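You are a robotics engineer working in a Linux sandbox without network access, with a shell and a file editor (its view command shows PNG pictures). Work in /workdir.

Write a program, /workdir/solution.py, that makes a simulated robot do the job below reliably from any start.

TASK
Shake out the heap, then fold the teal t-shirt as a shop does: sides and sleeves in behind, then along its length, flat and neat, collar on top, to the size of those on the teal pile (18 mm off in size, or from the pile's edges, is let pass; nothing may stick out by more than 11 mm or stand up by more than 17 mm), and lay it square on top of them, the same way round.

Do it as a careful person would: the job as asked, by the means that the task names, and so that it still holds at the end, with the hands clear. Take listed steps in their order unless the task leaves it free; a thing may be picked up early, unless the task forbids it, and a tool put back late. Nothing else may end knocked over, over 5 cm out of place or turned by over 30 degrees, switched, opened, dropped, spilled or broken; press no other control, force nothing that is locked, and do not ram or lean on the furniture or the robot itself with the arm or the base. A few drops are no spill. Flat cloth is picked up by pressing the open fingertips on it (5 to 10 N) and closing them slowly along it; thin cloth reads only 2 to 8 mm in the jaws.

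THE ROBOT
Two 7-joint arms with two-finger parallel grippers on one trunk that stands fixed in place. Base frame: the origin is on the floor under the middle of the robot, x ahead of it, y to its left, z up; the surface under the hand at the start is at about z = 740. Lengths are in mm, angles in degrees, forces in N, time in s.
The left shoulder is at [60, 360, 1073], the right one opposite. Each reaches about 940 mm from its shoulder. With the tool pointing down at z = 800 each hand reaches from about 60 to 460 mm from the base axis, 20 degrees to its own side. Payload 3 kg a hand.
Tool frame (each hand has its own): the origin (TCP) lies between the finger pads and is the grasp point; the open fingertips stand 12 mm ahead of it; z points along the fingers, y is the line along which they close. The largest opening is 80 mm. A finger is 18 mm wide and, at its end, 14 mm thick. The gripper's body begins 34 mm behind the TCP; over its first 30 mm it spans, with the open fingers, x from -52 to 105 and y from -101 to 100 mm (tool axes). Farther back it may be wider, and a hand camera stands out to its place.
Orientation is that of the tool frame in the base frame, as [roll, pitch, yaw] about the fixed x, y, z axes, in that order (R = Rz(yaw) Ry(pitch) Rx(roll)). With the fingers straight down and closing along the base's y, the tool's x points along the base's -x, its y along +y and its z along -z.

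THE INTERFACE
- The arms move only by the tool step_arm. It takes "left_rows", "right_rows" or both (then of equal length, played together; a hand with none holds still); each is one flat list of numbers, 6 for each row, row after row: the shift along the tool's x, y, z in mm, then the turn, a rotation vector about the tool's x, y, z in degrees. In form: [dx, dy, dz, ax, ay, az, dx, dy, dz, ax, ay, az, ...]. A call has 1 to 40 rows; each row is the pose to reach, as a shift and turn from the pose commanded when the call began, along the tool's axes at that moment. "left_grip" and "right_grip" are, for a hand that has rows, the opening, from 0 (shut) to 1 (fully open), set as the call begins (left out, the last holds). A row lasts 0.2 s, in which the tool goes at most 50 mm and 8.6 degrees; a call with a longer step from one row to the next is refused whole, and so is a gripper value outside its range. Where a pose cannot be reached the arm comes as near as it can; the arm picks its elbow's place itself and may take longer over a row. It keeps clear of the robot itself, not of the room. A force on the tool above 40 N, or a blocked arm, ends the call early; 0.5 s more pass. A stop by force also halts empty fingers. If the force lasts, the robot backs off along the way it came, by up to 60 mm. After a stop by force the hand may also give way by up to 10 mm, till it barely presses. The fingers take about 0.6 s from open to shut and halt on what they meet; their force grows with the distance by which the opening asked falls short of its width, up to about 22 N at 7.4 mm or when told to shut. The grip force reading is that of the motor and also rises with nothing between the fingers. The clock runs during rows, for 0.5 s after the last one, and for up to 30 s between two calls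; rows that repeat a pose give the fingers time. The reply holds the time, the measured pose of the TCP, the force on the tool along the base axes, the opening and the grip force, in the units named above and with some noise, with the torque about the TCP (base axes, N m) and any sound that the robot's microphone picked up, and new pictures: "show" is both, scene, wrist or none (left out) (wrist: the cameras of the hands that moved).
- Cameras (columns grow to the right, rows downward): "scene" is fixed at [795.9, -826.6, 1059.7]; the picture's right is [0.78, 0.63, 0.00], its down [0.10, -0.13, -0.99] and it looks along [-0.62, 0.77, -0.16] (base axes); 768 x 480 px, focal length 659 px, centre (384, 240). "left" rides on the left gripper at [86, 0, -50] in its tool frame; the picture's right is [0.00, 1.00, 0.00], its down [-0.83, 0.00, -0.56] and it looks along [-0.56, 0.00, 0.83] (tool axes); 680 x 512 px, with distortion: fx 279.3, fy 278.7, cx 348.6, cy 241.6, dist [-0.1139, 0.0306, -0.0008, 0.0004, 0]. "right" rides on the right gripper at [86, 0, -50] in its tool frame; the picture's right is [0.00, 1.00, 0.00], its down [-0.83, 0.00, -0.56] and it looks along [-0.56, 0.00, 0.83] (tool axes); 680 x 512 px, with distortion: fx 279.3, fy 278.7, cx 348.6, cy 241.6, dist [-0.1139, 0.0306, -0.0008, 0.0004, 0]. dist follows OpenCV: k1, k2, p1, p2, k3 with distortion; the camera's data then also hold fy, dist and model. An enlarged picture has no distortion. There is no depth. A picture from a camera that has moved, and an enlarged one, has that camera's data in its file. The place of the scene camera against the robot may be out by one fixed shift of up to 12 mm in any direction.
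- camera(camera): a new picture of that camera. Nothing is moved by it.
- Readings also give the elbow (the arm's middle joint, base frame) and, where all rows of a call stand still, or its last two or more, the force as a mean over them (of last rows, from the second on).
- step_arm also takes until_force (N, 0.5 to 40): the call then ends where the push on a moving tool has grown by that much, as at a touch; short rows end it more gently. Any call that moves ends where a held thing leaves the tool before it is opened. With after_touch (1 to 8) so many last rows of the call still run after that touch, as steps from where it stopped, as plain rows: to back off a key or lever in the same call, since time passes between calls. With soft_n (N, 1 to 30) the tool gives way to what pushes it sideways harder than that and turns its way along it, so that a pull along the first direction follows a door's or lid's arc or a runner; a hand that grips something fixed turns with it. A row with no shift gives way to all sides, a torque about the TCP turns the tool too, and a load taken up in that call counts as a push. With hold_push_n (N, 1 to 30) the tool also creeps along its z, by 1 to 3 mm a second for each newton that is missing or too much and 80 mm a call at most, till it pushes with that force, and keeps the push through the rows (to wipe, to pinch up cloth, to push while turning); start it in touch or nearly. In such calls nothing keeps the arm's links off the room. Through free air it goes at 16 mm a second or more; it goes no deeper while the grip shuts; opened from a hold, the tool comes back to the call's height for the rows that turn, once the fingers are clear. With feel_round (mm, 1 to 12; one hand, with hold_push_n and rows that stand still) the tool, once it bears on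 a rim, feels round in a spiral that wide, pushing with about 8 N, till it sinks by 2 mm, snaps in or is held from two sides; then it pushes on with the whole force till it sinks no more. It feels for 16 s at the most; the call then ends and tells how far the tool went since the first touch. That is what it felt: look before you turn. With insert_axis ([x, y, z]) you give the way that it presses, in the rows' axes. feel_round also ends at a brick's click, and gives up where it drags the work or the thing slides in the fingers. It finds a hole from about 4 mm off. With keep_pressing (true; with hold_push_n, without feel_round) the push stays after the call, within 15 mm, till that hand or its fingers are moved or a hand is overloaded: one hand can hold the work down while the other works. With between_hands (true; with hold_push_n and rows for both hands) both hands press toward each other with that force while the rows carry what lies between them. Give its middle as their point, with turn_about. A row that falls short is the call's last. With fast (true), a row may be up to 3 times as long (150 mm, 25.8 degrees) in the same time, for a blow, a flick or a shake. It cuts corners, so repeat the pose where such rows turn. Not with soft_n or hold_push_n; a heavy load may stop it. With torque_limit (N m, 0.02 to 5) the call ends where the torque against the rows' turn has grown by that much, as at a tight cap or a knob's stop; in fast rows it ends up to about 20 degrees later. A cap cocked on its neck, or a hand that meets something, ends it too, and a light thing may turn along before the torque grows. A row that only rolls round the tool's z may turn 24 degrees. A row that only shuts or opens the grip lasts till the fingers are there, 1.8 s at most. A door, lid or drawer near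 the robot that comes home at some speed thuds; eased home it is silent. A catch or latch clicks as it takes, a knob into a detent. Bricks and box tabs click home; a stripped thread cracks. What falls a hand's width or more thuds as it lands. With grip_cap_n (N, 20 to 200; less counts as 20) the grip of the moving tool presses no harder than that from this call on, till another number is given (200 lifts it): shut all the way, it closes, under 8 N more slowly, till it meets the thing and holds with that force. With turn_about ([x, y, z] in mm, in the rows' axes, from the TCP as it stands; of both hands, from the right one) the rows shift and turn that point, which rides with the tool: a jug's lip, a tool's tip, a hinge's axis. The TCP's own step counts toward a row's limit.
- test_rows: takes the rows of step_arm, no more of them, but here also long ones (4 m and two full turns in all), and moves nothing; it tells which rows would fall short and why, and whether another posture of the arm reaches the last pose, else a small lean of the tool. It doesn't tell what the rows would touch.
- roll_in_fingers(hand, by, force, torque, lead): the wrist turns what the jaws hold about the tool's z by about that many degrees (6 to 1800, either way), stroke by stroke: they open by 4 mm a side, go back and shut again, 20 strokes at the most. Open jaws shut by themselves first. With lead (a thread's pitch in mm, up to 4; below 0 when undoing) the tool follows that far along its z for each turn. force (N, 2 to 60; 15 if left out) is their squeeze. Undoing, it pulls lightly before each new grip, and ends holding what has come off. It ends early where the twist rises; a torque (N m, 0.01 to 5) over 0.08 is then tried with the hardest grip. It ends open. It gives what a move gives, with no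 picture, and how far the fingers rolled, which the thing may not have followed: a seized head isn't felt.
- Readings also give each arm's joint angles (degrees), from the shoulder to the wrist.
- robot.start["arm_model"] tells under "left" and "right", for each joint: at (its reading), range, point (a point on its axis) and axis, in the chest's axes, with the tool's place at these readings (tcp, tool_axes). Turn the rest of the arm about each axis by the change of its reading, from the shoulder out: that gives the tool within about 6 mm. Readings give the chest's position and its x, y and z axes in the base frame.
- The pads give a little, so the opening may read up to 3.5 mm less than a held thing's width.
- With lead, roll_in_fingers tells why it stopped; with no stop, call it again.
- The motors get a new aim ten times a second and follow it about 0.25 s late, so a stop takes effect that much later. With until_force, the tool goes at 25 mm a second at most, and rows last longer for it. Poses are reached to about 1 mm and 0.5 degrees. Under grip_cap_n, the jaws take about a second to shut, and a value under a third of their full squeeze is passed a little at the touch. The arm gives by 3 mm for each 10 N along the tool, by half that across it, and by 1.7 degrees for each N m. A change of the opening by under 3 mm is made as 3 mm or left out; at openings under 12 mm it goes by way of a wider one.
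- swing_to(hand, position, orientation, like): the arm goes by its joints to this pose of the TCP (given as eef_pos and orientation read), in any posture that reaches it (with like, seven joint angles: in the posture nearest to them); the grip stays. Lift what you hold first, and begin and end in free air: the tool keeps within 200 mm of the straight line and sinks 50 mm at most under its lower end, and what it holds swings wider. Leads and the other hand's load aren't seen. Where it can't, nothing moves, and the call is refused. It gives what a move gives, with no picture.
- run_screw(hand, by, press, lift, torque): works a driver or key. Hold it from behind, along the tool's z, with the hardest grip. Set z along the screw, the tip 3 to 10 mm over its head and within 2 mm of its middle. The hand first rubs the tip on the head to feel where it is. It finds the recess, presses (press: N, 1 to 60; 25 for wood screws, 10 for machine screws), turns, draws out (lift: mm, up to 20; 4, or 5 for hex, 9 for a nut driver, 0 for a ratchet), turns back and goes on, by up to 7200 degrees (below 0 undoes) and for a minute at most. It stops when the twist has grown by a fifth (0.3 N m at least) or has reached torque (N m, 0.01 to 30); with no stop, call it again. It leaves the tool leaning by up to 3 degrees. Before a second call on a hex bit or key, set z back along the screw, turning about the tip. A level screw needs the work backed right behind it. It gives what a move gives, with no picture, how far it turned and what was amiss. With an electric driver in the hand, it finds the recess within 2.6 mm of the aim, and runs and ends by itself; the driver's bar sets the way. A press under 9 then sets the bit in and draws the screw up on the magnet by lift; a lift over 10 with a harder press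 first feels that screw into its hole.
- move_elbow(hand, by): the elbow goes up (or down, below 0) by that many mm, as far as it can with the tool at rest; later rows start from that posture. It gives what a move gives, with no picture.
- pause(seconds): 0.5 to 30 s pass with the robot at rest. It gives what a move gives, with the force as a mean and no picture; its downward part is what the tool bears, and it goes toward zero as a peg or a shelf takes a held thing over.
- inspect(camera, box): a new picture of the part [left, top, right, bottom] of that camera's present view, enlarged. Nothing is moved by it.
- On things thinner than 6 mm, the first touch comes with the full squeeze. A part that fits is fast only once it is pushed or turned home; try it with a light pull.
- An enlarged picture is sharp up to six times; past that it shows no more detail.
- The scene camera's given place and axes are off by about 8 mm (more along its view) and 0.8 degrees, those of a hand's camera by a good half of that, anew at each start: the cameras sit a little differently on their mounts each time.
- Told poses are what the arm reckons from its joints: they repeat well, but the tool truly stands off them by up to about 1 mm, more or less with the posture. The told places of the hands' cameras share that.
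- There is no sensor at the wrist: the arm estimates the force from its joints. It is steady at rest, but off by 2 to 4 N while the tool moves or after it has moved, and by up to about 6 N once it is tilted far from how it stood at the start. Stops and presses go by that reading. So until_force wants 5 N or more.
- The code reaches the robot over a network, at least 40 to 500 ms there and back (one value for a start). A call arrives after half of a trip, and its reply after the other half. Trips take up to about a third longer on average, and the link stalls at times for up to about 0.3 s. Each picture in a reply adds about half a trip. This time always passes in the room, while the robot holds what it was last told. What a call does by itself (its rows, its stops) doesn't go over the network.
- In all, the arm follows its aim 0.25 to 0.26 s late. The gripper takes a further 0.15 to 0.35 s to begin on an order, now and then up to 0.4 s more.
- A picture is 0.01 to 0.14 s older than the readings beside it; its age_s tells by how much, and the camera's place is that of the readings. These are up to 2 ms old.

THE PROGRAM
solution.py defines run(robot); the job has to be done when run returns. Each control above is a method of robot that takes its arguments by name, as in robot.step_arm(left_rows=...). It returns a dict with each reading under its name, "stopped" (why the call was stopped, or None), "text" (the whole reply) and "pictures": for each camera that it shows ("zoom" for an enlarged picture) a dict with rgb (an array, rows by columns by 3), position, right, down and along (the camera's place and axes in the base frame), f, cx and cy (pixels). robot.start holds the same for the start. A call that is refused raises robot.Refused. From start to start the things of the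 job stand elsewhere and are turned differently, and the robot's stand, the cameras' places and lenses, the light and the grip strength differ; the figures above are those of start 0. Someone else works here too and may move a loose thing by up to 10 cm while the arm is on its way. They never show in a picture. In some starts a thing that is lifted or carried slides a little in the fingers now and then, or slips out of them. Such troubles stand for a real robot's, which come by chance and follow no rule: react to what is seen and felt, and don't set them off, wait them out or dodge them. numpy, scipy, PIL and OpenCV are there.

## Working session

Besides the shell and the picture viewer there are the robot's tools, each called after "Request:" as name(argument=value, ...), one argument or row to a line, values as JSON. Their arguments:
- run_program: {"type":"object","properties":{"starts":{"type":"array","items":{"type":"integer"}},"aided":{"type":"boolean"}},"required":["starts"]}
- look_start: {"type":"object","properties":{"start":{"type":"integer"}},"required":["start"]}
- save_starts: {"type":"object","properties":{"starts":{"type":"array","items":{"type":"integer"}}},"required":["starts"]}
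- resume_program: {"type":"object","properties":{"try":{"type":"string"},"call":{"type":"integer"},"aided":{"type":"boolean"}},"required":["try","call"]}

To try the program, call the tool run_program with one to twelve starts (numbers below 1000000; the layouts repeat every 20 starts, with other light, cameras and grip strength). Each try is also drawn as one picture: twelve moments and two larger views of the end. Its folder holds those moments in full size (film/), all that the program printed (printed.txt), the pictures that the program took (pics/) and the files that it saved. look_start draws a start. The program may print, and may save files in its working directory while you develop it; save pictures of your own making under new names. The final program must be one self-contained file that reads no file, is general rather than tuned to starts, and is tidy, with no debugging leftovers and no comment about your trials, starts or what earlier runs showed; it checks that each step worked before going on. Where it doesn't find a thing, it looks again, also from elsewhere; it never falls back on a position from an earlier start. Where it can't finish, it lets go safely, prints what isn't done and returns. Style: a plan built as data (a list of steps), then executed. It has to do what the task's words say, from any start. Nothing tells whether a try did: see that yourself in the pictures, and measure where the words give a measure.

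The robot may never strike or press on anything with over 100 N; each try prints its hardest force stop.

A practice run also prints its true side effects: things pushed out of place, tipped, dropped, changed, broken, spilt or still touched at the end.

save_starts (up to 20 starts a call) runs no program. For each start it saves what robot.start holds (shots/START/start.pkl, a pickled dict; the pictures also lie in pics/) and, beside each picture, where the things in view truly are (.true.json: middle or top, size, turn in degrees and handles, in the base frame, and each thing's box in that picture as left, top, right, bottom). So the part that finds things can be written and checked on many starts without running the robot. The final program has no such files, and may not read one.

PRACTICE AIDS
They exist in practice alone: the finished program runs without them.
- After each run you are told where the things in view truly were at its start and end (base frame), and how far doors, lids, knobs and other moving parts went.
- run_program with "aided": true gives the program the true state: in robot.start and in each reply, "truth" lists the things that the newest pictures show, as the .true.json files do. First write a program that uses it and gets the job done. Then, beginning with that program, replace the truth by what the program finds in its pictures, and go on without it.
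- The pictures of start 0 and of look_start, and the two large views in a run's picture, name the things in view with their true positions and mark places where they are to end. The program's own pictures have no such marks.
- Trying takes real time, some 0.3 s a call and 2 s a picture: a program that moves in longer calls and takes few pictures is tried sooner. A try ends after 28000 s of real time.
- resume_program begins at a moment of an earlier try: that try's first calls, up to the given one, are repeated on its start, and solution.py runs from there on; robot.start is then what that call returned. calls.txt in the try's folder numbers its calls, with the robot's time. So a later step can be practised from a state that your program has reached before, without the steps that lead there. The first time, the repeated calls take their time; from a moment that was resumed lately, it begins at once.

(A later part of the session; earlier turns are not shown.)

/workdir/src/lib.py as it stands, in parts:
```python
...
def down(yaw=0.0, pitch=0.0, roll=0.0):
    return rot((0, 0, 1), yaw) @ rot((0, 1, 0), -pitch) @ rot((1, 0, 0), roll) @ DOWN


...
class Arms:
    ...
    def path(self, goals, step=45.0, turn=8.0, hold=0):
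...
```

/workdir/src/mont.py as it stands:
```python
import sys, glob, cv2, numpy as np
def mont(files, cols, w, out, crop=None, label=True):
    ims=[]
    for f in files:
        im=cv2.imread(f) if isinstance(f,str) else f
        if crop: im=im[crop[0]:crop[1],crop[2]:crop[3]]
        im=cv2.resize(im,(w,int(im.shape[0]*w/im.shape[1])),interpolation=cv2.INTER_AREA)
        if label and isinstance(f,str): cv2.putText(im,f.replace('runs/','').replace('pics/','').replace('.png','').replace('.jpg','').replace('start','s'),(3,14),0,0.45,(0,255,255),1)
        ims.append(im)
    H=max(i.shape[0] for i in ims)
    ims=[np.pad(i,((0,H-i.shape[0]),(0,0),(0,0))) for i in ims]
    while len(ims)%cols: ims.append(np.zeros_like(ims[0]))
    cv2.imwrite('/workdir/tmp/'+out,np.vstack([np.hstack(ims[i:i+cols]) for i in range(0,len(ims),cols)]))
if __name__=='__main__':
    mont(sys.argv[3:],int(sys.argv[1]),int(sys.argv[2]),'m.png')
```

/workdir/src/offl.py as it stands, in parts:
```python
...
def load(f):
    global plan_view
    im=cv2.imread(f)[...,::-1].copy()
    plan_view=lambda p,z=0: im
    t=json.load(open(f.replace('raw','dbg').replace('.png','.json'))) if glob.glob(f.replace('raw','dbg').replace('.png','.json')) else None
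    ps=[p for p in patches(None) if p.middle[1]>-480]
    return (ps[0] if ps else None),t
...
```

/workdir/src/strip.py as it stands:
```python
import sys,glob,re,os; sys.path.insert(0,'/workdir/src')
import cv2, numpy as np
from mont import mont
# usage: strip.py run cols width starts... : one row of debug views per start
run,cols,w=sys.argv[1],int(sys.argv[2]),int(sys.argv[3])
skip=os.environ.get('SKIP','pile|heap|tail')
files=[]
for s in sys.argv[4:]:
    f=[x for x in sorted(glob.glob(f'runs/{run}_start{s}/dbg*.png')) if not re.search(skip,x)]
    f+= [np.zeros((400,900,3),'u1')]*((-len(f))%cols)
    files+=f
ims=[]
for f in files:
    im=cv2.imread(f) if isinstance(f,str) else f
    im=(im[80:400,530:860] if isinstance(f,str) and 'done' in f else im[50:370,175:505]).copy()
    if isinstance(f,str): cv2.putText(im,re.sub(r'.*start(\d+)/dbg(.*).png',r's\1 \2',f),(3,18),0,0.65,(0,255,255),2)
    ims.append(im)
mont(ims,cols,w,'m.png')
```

```bash
cd /workdir && grep -A2 "stop=stopped" runs/013_start*/log.txt runs/012_start*/log.txt | grep -v "   T " | grep -v '^--' | sed 's/the force on the tool passed its limit at/F>/g; s/(the readings are from after the stop); the commanded pose is now the measured one//g; s/runs\///; s/\/log.txt//' | grep -v "taut" | cut -c1-170 | grep -B0 -A2 "F> [0-9]" | grep -v '^--' | grep -v 'stops so far.*push' | head -60; for s in 0 1 2 3 4 5 6 7 8 9 10 11; do cat runs/013_start$s/printed.txt | head -3; done
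```

```text
013_start0:#21 shut t=62.8 wall=321 stop=stopped in row 1 (left hand): F> 40 N 
013_start0-   l p=[563.5, -146.8, 753.4] err=1.9/0.3 F=[0.6, 1.4, 1.6] w=3.8 q=[48, 55, -4, 83, 5, 43, 111] stops so far: 1, the hardest at 40 N stopped in row 1 (left ha
013_start0-   l p=[429.9, 282.0, 1150.4] err=18.0/0.1 F=[1.0, -4.7, 0.4] w=3.6 q=[24, -33, -10, 139, -6, 74, 28]
013_start0:#132 push t=431.1 wall=2135 stop=stopped in row 23 (right hand): F> 40 N 
013_start0-   r p=[499.6, -530.2, 762.7] err=67.0/2.4 F=[0.3, 3.6, -1.0] w=79.6 q=[-22, 26, 1, 141, -2, 14, -117] stops so far: 2, the hardest at 40 N stopped in row 23 (
013_start1:#26 touch t=76.4 wall=519 stop=stopped in row 4 (right hand): F> 40 N 
013_start1-   r p=[395.5, -46.1, 752.4] err=4.6/0.1 F=[-0.5, -0.3, -0.8] w=47.6 q=[-89, -36, 142, 137, 60, 25, -38] stops so far: 1, the hardest at 40 N stopped in row 4 
013_start1-   l p=[429.7, 291.4, 1150.8] err=8.6/0.1 F=[-1.2, -2.6, 0.6] w=5.5 q=[20, -34, -8, 139, -4, 74, 26]
013_start4:#94 push t=269.3 wall=1488 stop=stopped in row 6 (right hand): F> 40 N 
013_start4-   r p=[434.7, -369.7, 763.3] err=307.2/16.9 F=[-0.3, 0.1, -0.3] w=79.9 q=[2, 18, -2, 158, 6, 4, -107] stops so far: 1, the hardest at 40 N stopped in row 6 (r
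013_start5-   l p=[430.5, 246.3, 1149.2] err=53.7/0.2 F=[1.4, 1.6, -1.0] w=4.8 q=[24, -31, -6, 137, -3, 74, 21]
013_start8:#68 touch t=189.5 wall=1291 stop=stopped in row 4 (left hand): F> 40 N 
013_start8-   l p=[442.1, 280.0, 752.0] err=5.1/0.2 F=[-0.1, 1.3, 1.0] w=48.1 q=[-2, 22, 7, 153, -29, 6, -9]
013_start8-   r p=[433.5, -213.8, 752.7] err=4.3/0.3 F=[-0.7, -1.0, 0.7] w=47.9 q=[11, 23, 6, 152, -22, 6, -32] stops so far: 1, the hardest at 40 N stopped in row 4 (lef
013_start9:#101 push t=293.6 wall=1523 stop=stopped in row 27 (right hand): F> 40 N 
013_start9-   r p=[480.3, -509.7, 763.6] err=136.1/1.7 F=[-2.6, 1.8, 1.2] w=79.9 q=[-36, 24, 12, 144, -22, 13, -89] stops so far: 1, the hardest at 40 N stopped in row 27
012_start4:#5 down t=12.1 wall=9 stop=stopped in row 3 (right hand): F> 40 N 
012_start4-   l p=[759.6, 185.9, 767.1] err=2.3/0.4 F=[0.2, -0.1, -1.2] w=79.9 q=[30, 57, -22, 80, 25, 48, 1]
012_start4-   r p=[399.2, 274.9, 769.2] err=4.3/0.7 F=[-0.7, 0.4, 1.5] w=79.9 q=[48, 51, 14, 96, 0, 17, 56] stops so far: 1, the hardest at 40 N stopped in row 3 (right h
012_start4:#9 arc t=18.4 wall=15 stop=stopped in row 3 (right hand): F> 40 N 
012_start4-   l p=[759.9, 75.5, 765.8] err=0.9/0.1 F=[0.4, 0.2, 0.8] w=79.9 q=[35, 64, -20, 66, 22, 54, 12]
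012_start4-   r p=[400.2, -14.7, 769.0] err=4.0/0.8 F=[1.1, 0.3, 1.6] w=79.9 q=[11, 31, 32, 144, 19, -3, 18] stops so far: 2, the hardest at 40 N stopped in row 3 (right 
012_start4:#34 push t=92.6 wall=208 stop=stopped in row 11 (right hand): F> 40 N 
012_start4-   r p=[404.7, -297.4, 757.5] err=157.2/0.3 F=[-1.9, -1.5, -2.2] w=79.9 q=[-95, -40, 130, 164, 3, -7, -85] stops so far: 3, the hardest at 40 N stopped in row 
012_start5:#5 down t=9.5 wall=8 stop=stopped in row 3 (right hand): F> 40 N 
012_start5-   l p=[760.1, 160.8, 769.3] err=4.4/0.2 F=[1.5, 1.1, -1.5] w=79.9 q=[32, 58, -21, 78, 24, 49, 4]
012_start5-   r p=[399.6, 250.7, 770.3] err=5.4/0.1 F=[-2.5, -0.9, 3.9] w=79.9 q=[44, 49, 17, 102, -4, 14, 57] stops so far: 1, the hardest at 40 N stopped in row 3 (righ
012_start5:#9 arc t=14.8 wall=13 stop=stopped in row 3 (right hand): F> 40 N 
012_start5-   l p=[760.3, 49.6, 767.3] err=2.4/0.1 F=[1.2, 1.0, -1.3] w=79.9 q=[36, 66, -19, 62, 22, 56, 15]
012_start5-   r p=[399.3, -40.0, 770.1] err=5.1/0.6 F=[-1.2, 1.8, 2.5] w=79.7 q=[2, 31, 36, 148, 14, -4, 19] stops so far: 2, the hardest at 40 N stopped in row 3 (right 
012_start6:#23 push t=68.2 wall=173 stop=stopped in row 22 (right hand): F> 40 N 
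012_start6-   r p=[488.7, -396.7, 761.3] err=14.6/2.0 F=[0.7, -0.3, 1.4] w=80.0 q=[-25, 24, 14, 147, -28, 12, -35] stops so far: 1, the hardest at 40 N stopped in row 22 
```

```bash
cd /workdir && for s in 3 7 5 2; do echo "== $s"; grep -B12 "FAILED" runs/013_start$s/log.txt | grep -v "   T " | cut -c1-200 | tail -8; done; grep -A2 " fold " runs/013_start4/log.txt | cut -c1-160
```

```text
== 3
   l p=[453.9, -234.7, 755.0] err=2.0/0.2 F=[-0.7, 0.6, 5.0] w=21.8 q=[38, 58, 23, 82, -28, 46, 71]
#69 shut t=190.6 wall=1187 stop=None
   r p=[750.7, -131.6, 758.6] err=0.8/0.4 F=[-2.6, -2.1, 5.2] w=4.3 q=[14, 57, 6, 78, -8, 46, 22]
   l p=[454.4, -225.0, 755.0] err=1.6/0.3 F=[-1.9, -2.2, 5.7] w=2.2 q=[37, 57, 23, 85, -28, 44, 71]
#70 fold t=193.7 wall=1212 stop=None
   l p=[454.1, -206.5, 808.1] err=247.3/18.0 F=[-1.0, -0.6, -1.1] w=2.2 q=[34, 48, 25, 91, -26, 46, 70]
   r p=[750.6, -125.1, 775.2] err=62.0/0.3 F=[-2.1, -0.5, 2.2] w=4.2 q=[-10, 65, 41, 76, -46, 56, 40]
FAILED the left hand did not get there
== 7
   l p=[436.0, -240.5, 755.5] err=1.5/0.3 F=[-0.1, 1.3, 6.5] w=21.8 q=[48, 54, 12, 84, -14, 42, 65]
#73 shut t=218.3 wall=1359 stop=None
   r p=[747.9, -151.9, 755.1] err=1.1/0.5 F=[-0.3, -0.8, 7.1] w=2.6 q=[19, 55, -2, 82, 3, 43, 15]
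   l p=[435.8, -230.9, 755.8] err=2.0/0.1 F=[0.6, -2.4, 5.6] w=2.6 q=[48, 53, 12, 87, -14, 41, 65]
#74 fold t=220.6 wall=1381 stop=None
   l p=[435.9, -191.9, 828.8] err=214.4/0.1 F=[0.8, -1.1, 0.7] w=1.9 q=[44, 40, 13, 99, -13, 43, 63]
   r p=[746.5, -136.5, 781.1] err=70.7/0.4 F=[-0.1, 1.2, -1.3] w=2.6 q=[20, 53, -2, 81, 3, 46, 17]
FAILED the left hand did not get there
== 5
SIDE left {'depth': 22, 'rest': 24, 'slant': 18, 'release': (60, 0)} {'left': [771.0, 191.0], 'right': [489.0, 309.0]} {'left': 104.0, 'right': 104.0}
#55 pre t=148.8 wall=1098 stop=None
   l p=[770.9, 191.4, 899.4] err=0.8/0.1 F=[1.5, 1.8, 0.5] w=79.4 q=[9, 43, 6, 80, -5, 57, 16]
   r p=[399.7, -84.7, 950.4] err=0.6/0.2 F=[-1.1, 1.8, -0.3] w=79.9 q=[-19, -15, 59, 147, 19, 42, 26]
#56 hover t=153.8 wall=1103 stop=None
   l p=[769.5, 183.9, 840.3] err=76.3/0.4 F=[-0.2, 0.8, 0.6] w=29.0 q=[-29, 80, 75, 75, -76, 78, 38]
   r p=[479.6, 263.1, 851.0] err=95.7/0.6 F=[0.1, 2.7, -0.2] w=29.3 q=[31, 59, 38, 71, -36, 62, 77]
FAILED the right hand did not get there
== 2
   r p=[458.2, 256.8, 755.9] err=1.5/0.2 F=[0.7, 2.3, 3.5] w=2.0 q=[64, 59, -10, 76, 11, 46, 52]
#89 fold t=231.0 wall=1600 stop=None
   l p=[791.8, 48.6, 761.0] err=1.0/0.3 F=[0.8, -0.7, -0.2] w=2.0 q=[13, 80, 27, 38, -29, 66, 30]
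   r p=[454.7, -47.4, 760.6] err=1.5/0.4 F=[-1.0, 1.9, 1.1] w=2.0 q=[52, 29, -11, 134, 17, 18, 27]
#90 release t=232.9 wall=1610 stop=None
   l p=[789.7, 35.7, 760.2] err=82.7/0.4 F=[-0.5, -1.7, 0.9] w=40.1 q=[17, 83, 24, 30, -26, 69, 28]
   r p=[454.4, -66.3, 760.5] err=79.2/0.3 F=[-0.5, 1.3, 0.3] w=40.1 q=[50, 28, -10, 136, 17, 17, 25]
FAILED the left hand did not get there
#63 fold t=177.7 wall=1184 stop=None
   l p=[752.5, 64.8, 788.1] err=27.1/0.3 F=[-0.6, 2.8, 0.8] w=2.2 q=[164, -99, -89, 66, -98, 87, 50]
   r p=[412.8, -14.7, 819.0] err=58.0/0.1 F=[-0.3, 1.8, 0.6] w=2.2 q=[26, 20, 16, 138, -14, 24, 54]
--
FIRST fold at [104. 106. 106. 108. 108. 109. 107. 108. 108. 106. 106. 106. 104. 104.
 104. 103. 103. 105. 106.]
SIDE right {'depth': 22, 'rest': 24, 'slant': 18, 'release': (26, 40)} {'right': [755.0, -163.0], 'left': [418.0, -245.0]} {'right': np.float64(100.271052631578
--
#74 fold t=209.7 wall=1287 stop=None
   l p=[414.6, 26.9, 762.8] err=1.5/0.4 F=[0.1, 0.6, 1.5] w=2.6 q=[51, 28, -3, 135, 75, 14, -24]
   r p=[752.9, -42.0, 761.2] err=3.8/0.3 F=[-1.1, -0.3, 0.8] w=2.4 q=[20, 64, 8, 64, -9, 53, 28]
--
#84 fold t=239.7 wall=1421 stop=None
   l p=[734.0, 98.0, 772.6] err=1.5/0.2 F=[-0.7, 0.9, 1.7] w=1.9 q=[15, 54, 8, 80, -9, 46, -70]
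   r p=[714.0, -60.8, 772.4] err=1.9/0.1 F=[-0.6, 0.3, 0.7] w=4.3 q=[15, 54, 12, 82, -13, 45, -53]
```

```bash
cd /workdir && grep -E "STATE|misfit|next|TROUBLE|FAILED" runs/013_start1/log.txt | head -24 | cut -c1-150; for s in 0 2 3 4 5 6 7 8 9 10 11; do echo "== $s $(head -2 runs/013_start$s/log.txt | tail -1 | cut -c1-80)"; grep -E "STATE|TROUBLE|FAILED" runs/013_start$s/log.txt | cut -c1-110; grep -E "^SIDE" runs/013_start$s/log.txt | sed 's/{.depth[^}]*}//' | cut -c1-80; done; SKIP='pile|heap|laid|smoothed|fetched' python3 src/strip.py 013 8 220 1
```

```text
STATE diagonal area 96988.0 w275-459 m7.8 L319 r220,309 False print False
   misfit 51 [315.  70.  88. 773.  34.]
   next hang [[758.0, -250.0]]
STATE hang area 92428.0 w206-520 m9.4 L251 r246,263 False print False
   misfit 25 [320.  20.  87. 752.  32.]
   next sleeves [[462.0, -48.0], [760.0, 252.0]]
STATE sleeves area 96088.0 w245-344 m8.0 L377 r241,116 False print False
   misfit 119 [248. 138.  88. 759. -13.]
   next hang [[744.0, 254.0]]
STATE hang area 86704.0 w189-438 m8.4 L244 r231,186 False print False
   misfit 54 [ 44.   6.  91. 774.  31.]
   next hang [[754.0, 260.0]]
STATE hang area 88384.0 w251-376 m6.6 L296 r147,194 False print False
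   misfit 42 [187.  24.  85. 792. -28.]
   next hang [[788.0, 252.0]]
TROUBLE the cloth did not come into the jaws
STATE trouble area 88464.0 w250-374 m6.7 L297 r151,190 False print False
   misfit 42 [187.  23.  85. 792. -28.]
   next hang [[788.0, 252.0]]
TROUBLE the cloth did not come into the jaws
STATE trouble area 88360.0 w251-373 m6.6 L297 r152,188 False print False
   misfit 42 [187.  24.  85. 792. -28.]
   next hang [[788.0, 252.0]]
TROUBLE the cloth did not come into the jaws
== 0 {'hem': 'side', 'shake': True, 'over_edge': True, 'hem_release': (26, 35), 'left
STATE diagonal area 99268.0 w260-464 m6.1 L258 r248,231 False print True
STATE sleeves area 129460.0 w343-445 m7.2 L358 r268,269 False print True
STATE hem area 152096.0 w334-338 m2.3 L445 r219,221 True print True
STATE swap area 110996.0 w261-466 m6.7 L303 r237,223 False print False
STATE sleeves area 126168.0 w322-412 m6.7 L371 r213,235 False print False
STATE hem area 160044.0 w336-344 m4.9 L450 r240,266 True print False
FAILED stopped in row 23 (right hand): the force on the tool passed its limit at 40 N (the readings are from a
SIDE left  {'left': [757.0, 185.0], 'right': [432.0, 261.0]} {'left': 104.0, 'ri
SIDE right  {'right': [746.0, -163.0], 'left': [444.0, -233.0]} {'right': np.flo
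== 2 {'hem': 'tips', 'shake': True, 'over_edge': False, 'hem_release': (26, 35), 'lef
STATE diagonal area 81656.0 w216-392 m8.1 L255 r309,185 False print False
STATE hang area 121620.0 w328-489 m5.2 L312 r242,271 False print False
STATE sleeves area 129960.0 w347-453 m7.8 L355 r268,269 False print False
STATE hem area 163764.0 w332-340 m2.6 L487 r250,218 True print False
STATE drawn area 166108.0 w332-350 m1.4 L466 r270,244 True print False
FAILED the left hand did not get there
SIDE left  {'left': [793.0, 169.0], 'right': [458.0, 271.0]} {'left': 104.0, 'ri
== 3 {'hem': 'side', 'shake': False, 'over_edge': False, 'hem_release': (26, 35), 'le
STATE diagonal area 135436.0 w344-484 m7.3 L383 r207,295 False print False
STATE hem area 153188.0 w330-340 m5.9 L461 r223,248 True print False
STATE drawn area 161052.0 w337-353 m4.7 L449 r264,264 True print False
FAILED the left hand did not get there
SIDE left  {'left': [755.0, 191.0], 'right': [436.0, 275.0]} {'left': 104.0, 'ri
SIDE right  {'right': [751.0, -147.0], 'left': [454.0, -239.0]} {'right': np.flo
== 4 {'hem': 'across', 'shake': True, 'over_edge': True, 'hem_release': (26, 35), 'le
STATE diagonal area 115872.0 w328-451 m5.5 L302 r210,304 False print False
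STATE sleeves area 126460.0 w346-440 m6.9 L352 r216,276 False print False
STATE hem area 176824.0 w346-348 m2.6 L489 r264,262 True print False
FAILED stopped in row 6 (right hand): the force on the tool passed its limit at 40 N (the readings are from af
SIDE left  {'left': [753.0, 183.0], 'right': [410.0, 261.0]} {'left': 104.0, 'ri
SIDE right  {'right': [755.0, -163.0], 'left': [418.0, -245.0]} {'right': np.flo
== 5 {'hem': 'tips', 'shake': False, 'over_edge': True, 'hem_release': (26, 35), 'lef
STATE diagonal area 117632.0 w345-362 m6.8 L333 r203,232 False print False
STATE hem area 156672.0 w326-339 m6.4 L447 r193,273 True print False
STATE drawn area 150712.0 w337-348 m1.5 L427 r267,243 True print False
FAILED the right hand did not get there
SIDE left  {'left': [771.0, 191.0], 'right': [489.0, 309.0]} {'left': 104.0, 'ri
== 6 {'hem': 'side', 'shake': True, 'over_edge': True, 'hem_release': (48, 0), 'left'
STATE diagonal area 124544.0 w335-480 m5.0 L333 r251,266 False print True
STATE sleeves area 128776.0 w340-454 m7.3 L364 r267,264 False print True
STATE hem area 156804.0 w334-342 m2.2 L449 r216,262 True print True
STATE swap area 107812.0 w326-496 m5.7 L290 r234,330 False print False
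STATE sleeves area 127112.0 w343-439 m8.0 L376 r211,289 False print False
STATE hem area 152380.0 w332-338 m4.9 L451 r228,226 True print False
STATE drawn area 146652.0 w336-343 m1.8 L429 r243,249 True print False
SIDE left  {'left': [753.0, 183.0], 'right': [442.0, 277.0]} {'left': 104.0, 'ri
SIDE right  {'right': [729.0, -173.0], 'left': [419.0, -218.0]} {'right': np.flo
== 7 {'hem': 'across', 'shake': False, 'over_edge': True, 'hem_release': (48, 0), 'le
STATE diagonal area 109536.0 w346-446 m5.7 L302 r216,337 False print False
STATE sleeves area 127744.0 w337-467 m7.6 L373 r275,224 False print False
STATE hem area 164816.0 w334-340 m3.1 L470 r262,254 True print False
FAILED the left hand did not get there
SIDE left  {'left': [741.0, 175.0], 'right': [412.0, 259.0]} {'left': 104.0, 'ri
SIDE right  {'right': [747.0, -167.0], 'left': [436.0, -245.0]} {'right': np.flo
== 8 {'hem': 'tips', 'shake': True, 'over_edge': False, 'hem_release': (48, 0), 'left
STATE diagonal area 95004.0 w228-490 m8.4 L258 r223,273 False print False
STATE sleeves area 124980.0 w322-444 m7.1 L368 r218,254 False print False
STATE hem area 151512.0 w328-340 m3.4 L460 r205,218 True print False
STATE drawn area 138504.0 w330-348 m1.4 L404 r251,265 False print False
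STATE sleeves area 128860.0 w348-450 m7.5 L354 r274,270 False print False
STATE hem area 145656.0 w326-337 m4.5 L452 r186,224 True print False
STATE drawn area 149216.0 w332-349 m1.3 L421 r252,269 False print False
STATE sleeves area 125972.0 w351-437 m8.2 L349 r224,310 False print False
STATE hem area 148576.0 w327-339 m4.1 L453 r208,219 True print False
STATE drawn area 146912.0 w336-352 m1.4 L415 r261,264 False print False
STATE sleeves area 125060.0 w350-444 m7.8 L346 r206,282 False print False
FAILED the shirt would not lie flat
== 9 {'hem': 'side', 'shake': False, 'over_edge': False, 'hem_release': (26, 35), 'le
STATE diagonal area 102896.0 w269-452 m7.5 L292 r219,270 False print False
STATE sleeves area 132900.0 w327-368 m7.4 L388 r185,235 False print False
STATE hem area 151668.0 w338-344 m4.8 L455 r225,211 True print False
STATE drawn area 155248.0 w340-350 m2.5 L434 r266,256 True print False
FAILED stopped in row 27 (right hand): the force on the tool passed its limit at 40 N (the readings are from a
SIDE left  {'left': [742.0, 179.0], 'right': [430.0, 277.0]} {'left': 104.0, 'ri
SIDE right  {'right': [728.0, -163.0], 'left': [426.0, -237.0]} {'right': np.flo
== 10 {'hem': 'across', 'shake': True, 'over_edge': True, 'hem_release': (26, 35), 'le
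STATE diagonal area 109180.0 w334-470 m6.4 L296 r229,326 False print False
STATE sleeves area 132540.0 w346-423 m7.7 L387 r218,284 False print False
STATE hem area 168268.0 w343-348 m2.2 L487 r226,210 True print False
STATE drawn area 162220.0 w341-349 m2.0 L477 r230,214 True print False
FAILED the edge did not come into the jaws
SIDE left  {'left': [733.0, 175.0], 'right': [366.0, 209.0]} {'left': 104.0, 'ri
SIDE right  {'right': [740.0, -175.0], 'left': [376.0, -223.0]} {'right': np.flo
== 11 {'hem': 'tips', 'shake': False, 'over_edge': True, 'hem_release': (26, 35), 'lef
STATE diagonal area 114292.0 w340-447 m5.7 L318 r206,299 False print False
STATE sleeves area 126428.0 w353-423 m8.1 L348 r206,310 False print False
STATE hem area 170308.0 w336-346 m3.7 L488 r265,218 True print False
STATE drawn area 171096.0 w338-346 m3.3 L483 r264,225 True print False
SIDE left  {'left': [779.0, 181.0], 'right': [440.0, 277.0]} {'left': 104.0, 'ri
SIDE right  {'right': [762.0, -159.0], 'left': [398.0, -205.0]} {'right': np.flo
```

View /workdir/tmp/m.png

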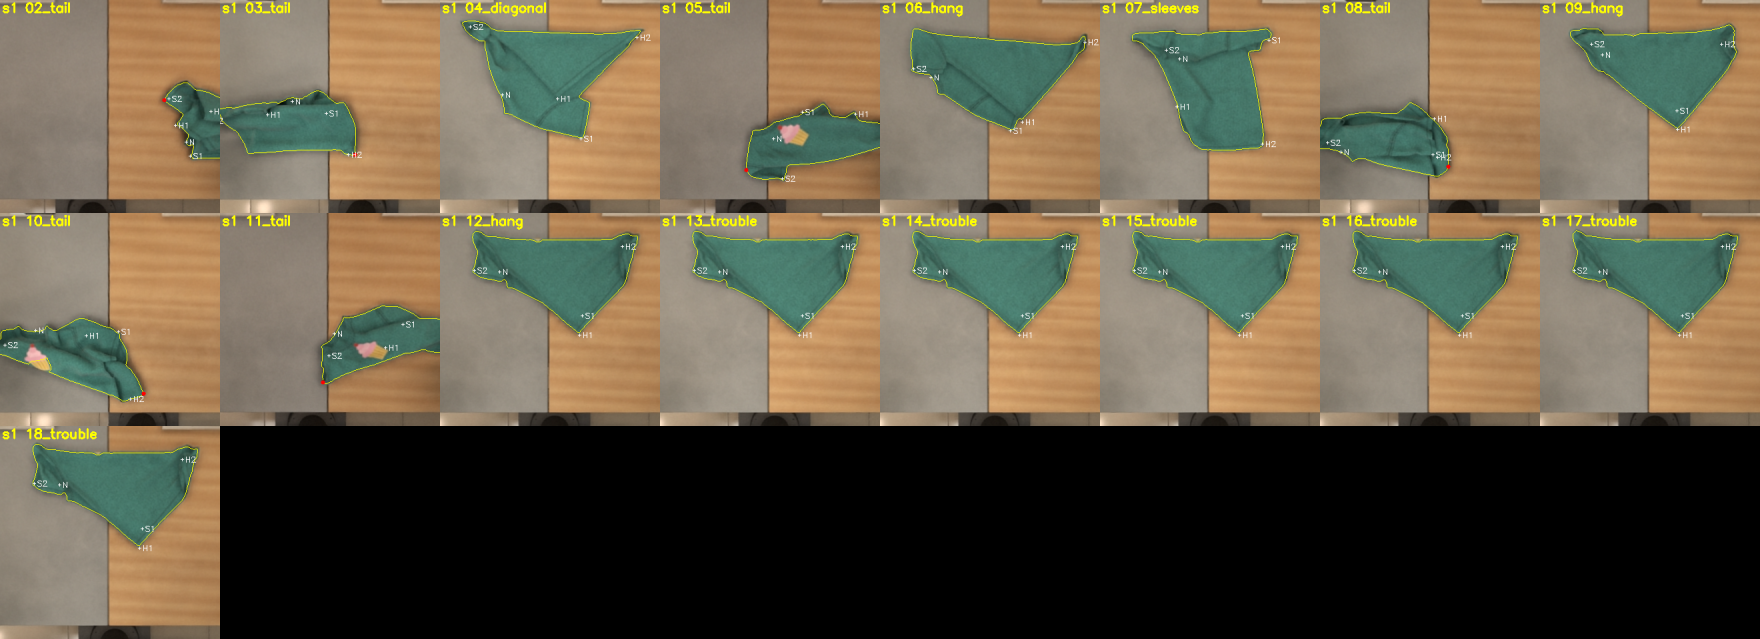

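```bash
cd /workdir && python3 - <<'E'
import json,glob
for s in (4,11,10,7,0,9,6):
    print(s,[(f.split('_')[-1][:-5],json.load(open(f))['top_z']) for f in sorted(glob.glob(f'runs/013_start{s}/dbg*.json')) if not any(k in f for k in('pile','heap','tail'))])
print(json.load(open(glob.glob('runs/013_start4/dbg*packet.json')[0])))
print(json.load(open(glob.glob('runs/013_start11/dbg*packet.json')[0])))
print(json.load(open(glob.glob('runs/013_start4/dbg*hem.json')[0])))
E
cat > tmp/t_gap.py <<'E'
import sys; sys.path.insert(0,'/workdir/src')
import numpy as np, kin
exec(open('/workdir/src/lib.py').read())
def balls(h,q):
    P,T,pts,ax=kin.fk(h,q,True); b=[]
    for a,c,r in((pts[1],pts[3],70),(pts[3],pts[4],62),(pts[4],P-T[:,2]*210,58),(P-T[:,2]*210,P-T[:,2]*100,50)):
        b+=[(*(a+(c-a)*t),r) for t in np.linspace(0,1,12)]
    b+=[(*(P+T@[0,y,-65]),35) for y in(-70,-35,0,35,70)]+[(*(P+T@[90,0,-55]),22),(*P,15)]
    return np.array(b)
def gap(ql,qr):
    a,b=balls('left',ql),balls('right',qr)
    d=(np.linalg.norm(a[:,None,:3]-b[None,:,:3],axis=2)-a[:,None,3]-b[None,:,3])
    return round(d.min())
if __name__=='__main__':
    print('s3 ok',gap([37,57,23,85,-28,44,71],[14,57,6,78,-8,46,22]),'blocked',gap([34,48,25,91,-26,46,70],[-10,65,41,76,-46,56,40]))
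    print('s7 ok',gap([48,53,12,87,-14,41,65],[19,55,-2,82,3,43,15]),'blocked',gap([44,40,13,99,-13,43,63],[20,53,-2,81,3,46,17]))
    print('s5 blocked',gap([-29,80,75,75,-76,78,38],[31,59,38,71,-36,62,77]))
    for xn,xf in((440,750),(410,750),(390,735),(470,760)):
      for pitch in (0,10,20):
        out=[]
        ql=np.array([48,53,12,87,-14,41,65.]); qr=np.array([19,55,-2,82,3,43,15.])
        for a in np.linspace(0,np.pi,9):
            ql=kin.ik('left',(xn,-89-145*np.cos(a),757+0.85*145*np.sin(a)),down(0,pitch),ql)[0]
            qr=kin.ik('right',(xf,-89-58*np.cos(a),757+0.85*58*np.sin(a)),down(0,0),qr)[0]
            out.append(gap(ql,qr))
        print(xn,xf,pitch,out,ql.round())
E
python3 tmp/t_gap.py
```

```text
4 [('diagonal', 771.0), ('sleeves', 769.0), ('hem', 759.0), ('side', 767.0), ('strip', 787.0), ('packet', 784.0)]
11 [('diagonal', 786.0), ('sleeves', 773.0), ('hem', 763.0), ('drawn', 762.0), ('side', 778.0), ('strip', 778.0), ('packet', 783.0), ('laid', 835.0), ('smoothed', 834.0)]
10 [('diagonal', 766.0), ('sleeves', 773.0), ('hem', 763.0), ('drawn', 761.0), ('side', 769.0), ('strip', 783.0)]
7 [('diagonal', 781.0), ('sleeves', 767.0), ('hem', 763.0), ('side', 776.0)]
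0 [('diagonal', 784.0), ('sleeves', 764.0), ('hem', 763.0), ('swap', 774.0), ('sleeves', 779.0), ('hem', 770.0), ('side', 779.0), ('strip', 778.0), ('packet', 787.0)]
9 [('diagonal', 774.0), ('sleeves', 791.0), ('hem', 773.0), ('drawn', 765.0), ('side', 771.0), ('strip', 776.0), ('packet', 786.0)]
6 [('diagonal', 773.0), ('sleeves', 766.0), ('hem', 768.0), ('swap', 765.0), ('sleeves', 771.0), ('hem', 770.0), ('drawn', 770.0), ('side', 774.0), ('strip', 778.0), ('packet', 796.0), ('laid', 854.0), ('smoothed', 846.0)]
{'name': 'teal t-shirt', 'centre': [644.0, 26.0, 754.0], 'corners': [[529.0, -62.0, 763.0], [755.0, -82.0, 742.0], [767.0, 120.0, 754.0], [546.0, 140.0, 752.0]], 'top_z': 784.0, 'own_corners': [[755.0, 57.0, 755.0], [755.0, -14.0, 754.0], [653.0, 17.0, 745.0], [645.0, 10.0, 766.0]], 'lies_open': 0.27, 'neck': [731.0, 11.0, 766.0]}
{'name': 'teal t-shirt', 'centre': [435.0, 45.0, 753.0], 'corners': [[327.0, -52.0, 751.0], [532.0, -66.0, 754.0], [547.0, 136.0, 756.0], [310.0, 138.0, 757.0]], 'top_z': 783.0, 'own_corners': [[308.0, 84.0, 750.0], [324.0, 7.0, 753.0], [379.0, 43.0, 750.0], [416.0, -14.0, 745.0]], 'lies_open': 0.28, 'neck': [315.0, 66.0, 742.0]}
{'name': 'teal t-shirt', 'centre': [512.0, 7.0, 743.0], 'corners': [[393.0, 272.0, 742.0], [399.0, -255.0, 752.0], [770.0, -162.0, 745.0], [761.0, 185.0, 746.0]], 'top_z': 759.0, 'own_corners': [[761.0, 185.0, 746.0], [764.0, -162.0, 753.0], [399.0, -255.0, 752.0], [393.0, 257.0, 748.0]], 'lies_open': 0.99, 'neck': [288.0, 0.0, 742.0]}
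s3 ok 8 blocked -15
s7 ok 12 blocked -32
s5 blocked -18
440 750 0 [9, -22, -44, -39, -8, 30, 62, 86, 99] [ 28.  28.   8. 137. -14.  15.  49.]
440 750 10 [30, 1, -21, -19, 9, 46, 80, 104, 119] [ 43.  28.  -7. 140. -32.   5.  69.]
440 750 20 [58, 29, 7, 6, 31, 65, 99, 125, 142] [ 67.  34. -33. 137. -64.  -5. 105.]
410 750 0 [24, -4, -27, -24, 6, 43, 76, 100, 115] [ 31.  26.   7. 141. -15.  13.  52.]
410 750 10 [47, 19, -3, -2, 25, 60, 94, 119, 136] [ 47.  27. -10. 143. -36.   3.  75.]
410 750 20 [76, 46, 24, 23, 45, 80, 114, 141, 157] [ 73.  33. -37. 139. -75.  -6. 119.]
390 735 0 [36, 8, -15, -13, 13, 49, 82, 107, 122] [ 33.  25.   7. 144. -15.  11.  54.]
390 735 10 [60, 32, 10, 10, 34, 68, 102, 127, 144] [ 50.  26. -12. 145. -40.   2.  80.]
390 735 20 [90, 60, 39, 36, 56, 89, 123, 150, 167] [ 84.  35. -44. 144. -59. -10. 108.]
470 760 0 [-8, -37, -61, -53, -17, 20, 53, 74, 87] [ 26.  30.   8. 132. -14.  18.  46.]
470 760 10 [13, -16, -38, -33, -2, 35, 68, 92, 106] [ 39.  30.  -5. 136. -29.   7.  63.]
470 760 20 [40, 10, -11, -10, 16, 52, 86, 111, 126] [ 60.  34. -28. 135. -55.  -3.  94.]
```

```bash
cd /workdir && SKIP='pile|heap|tail|laid|smoothed|fetched' python3 src/strip.py 013 9 200 0 4 11
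```

```text
(no output)
```

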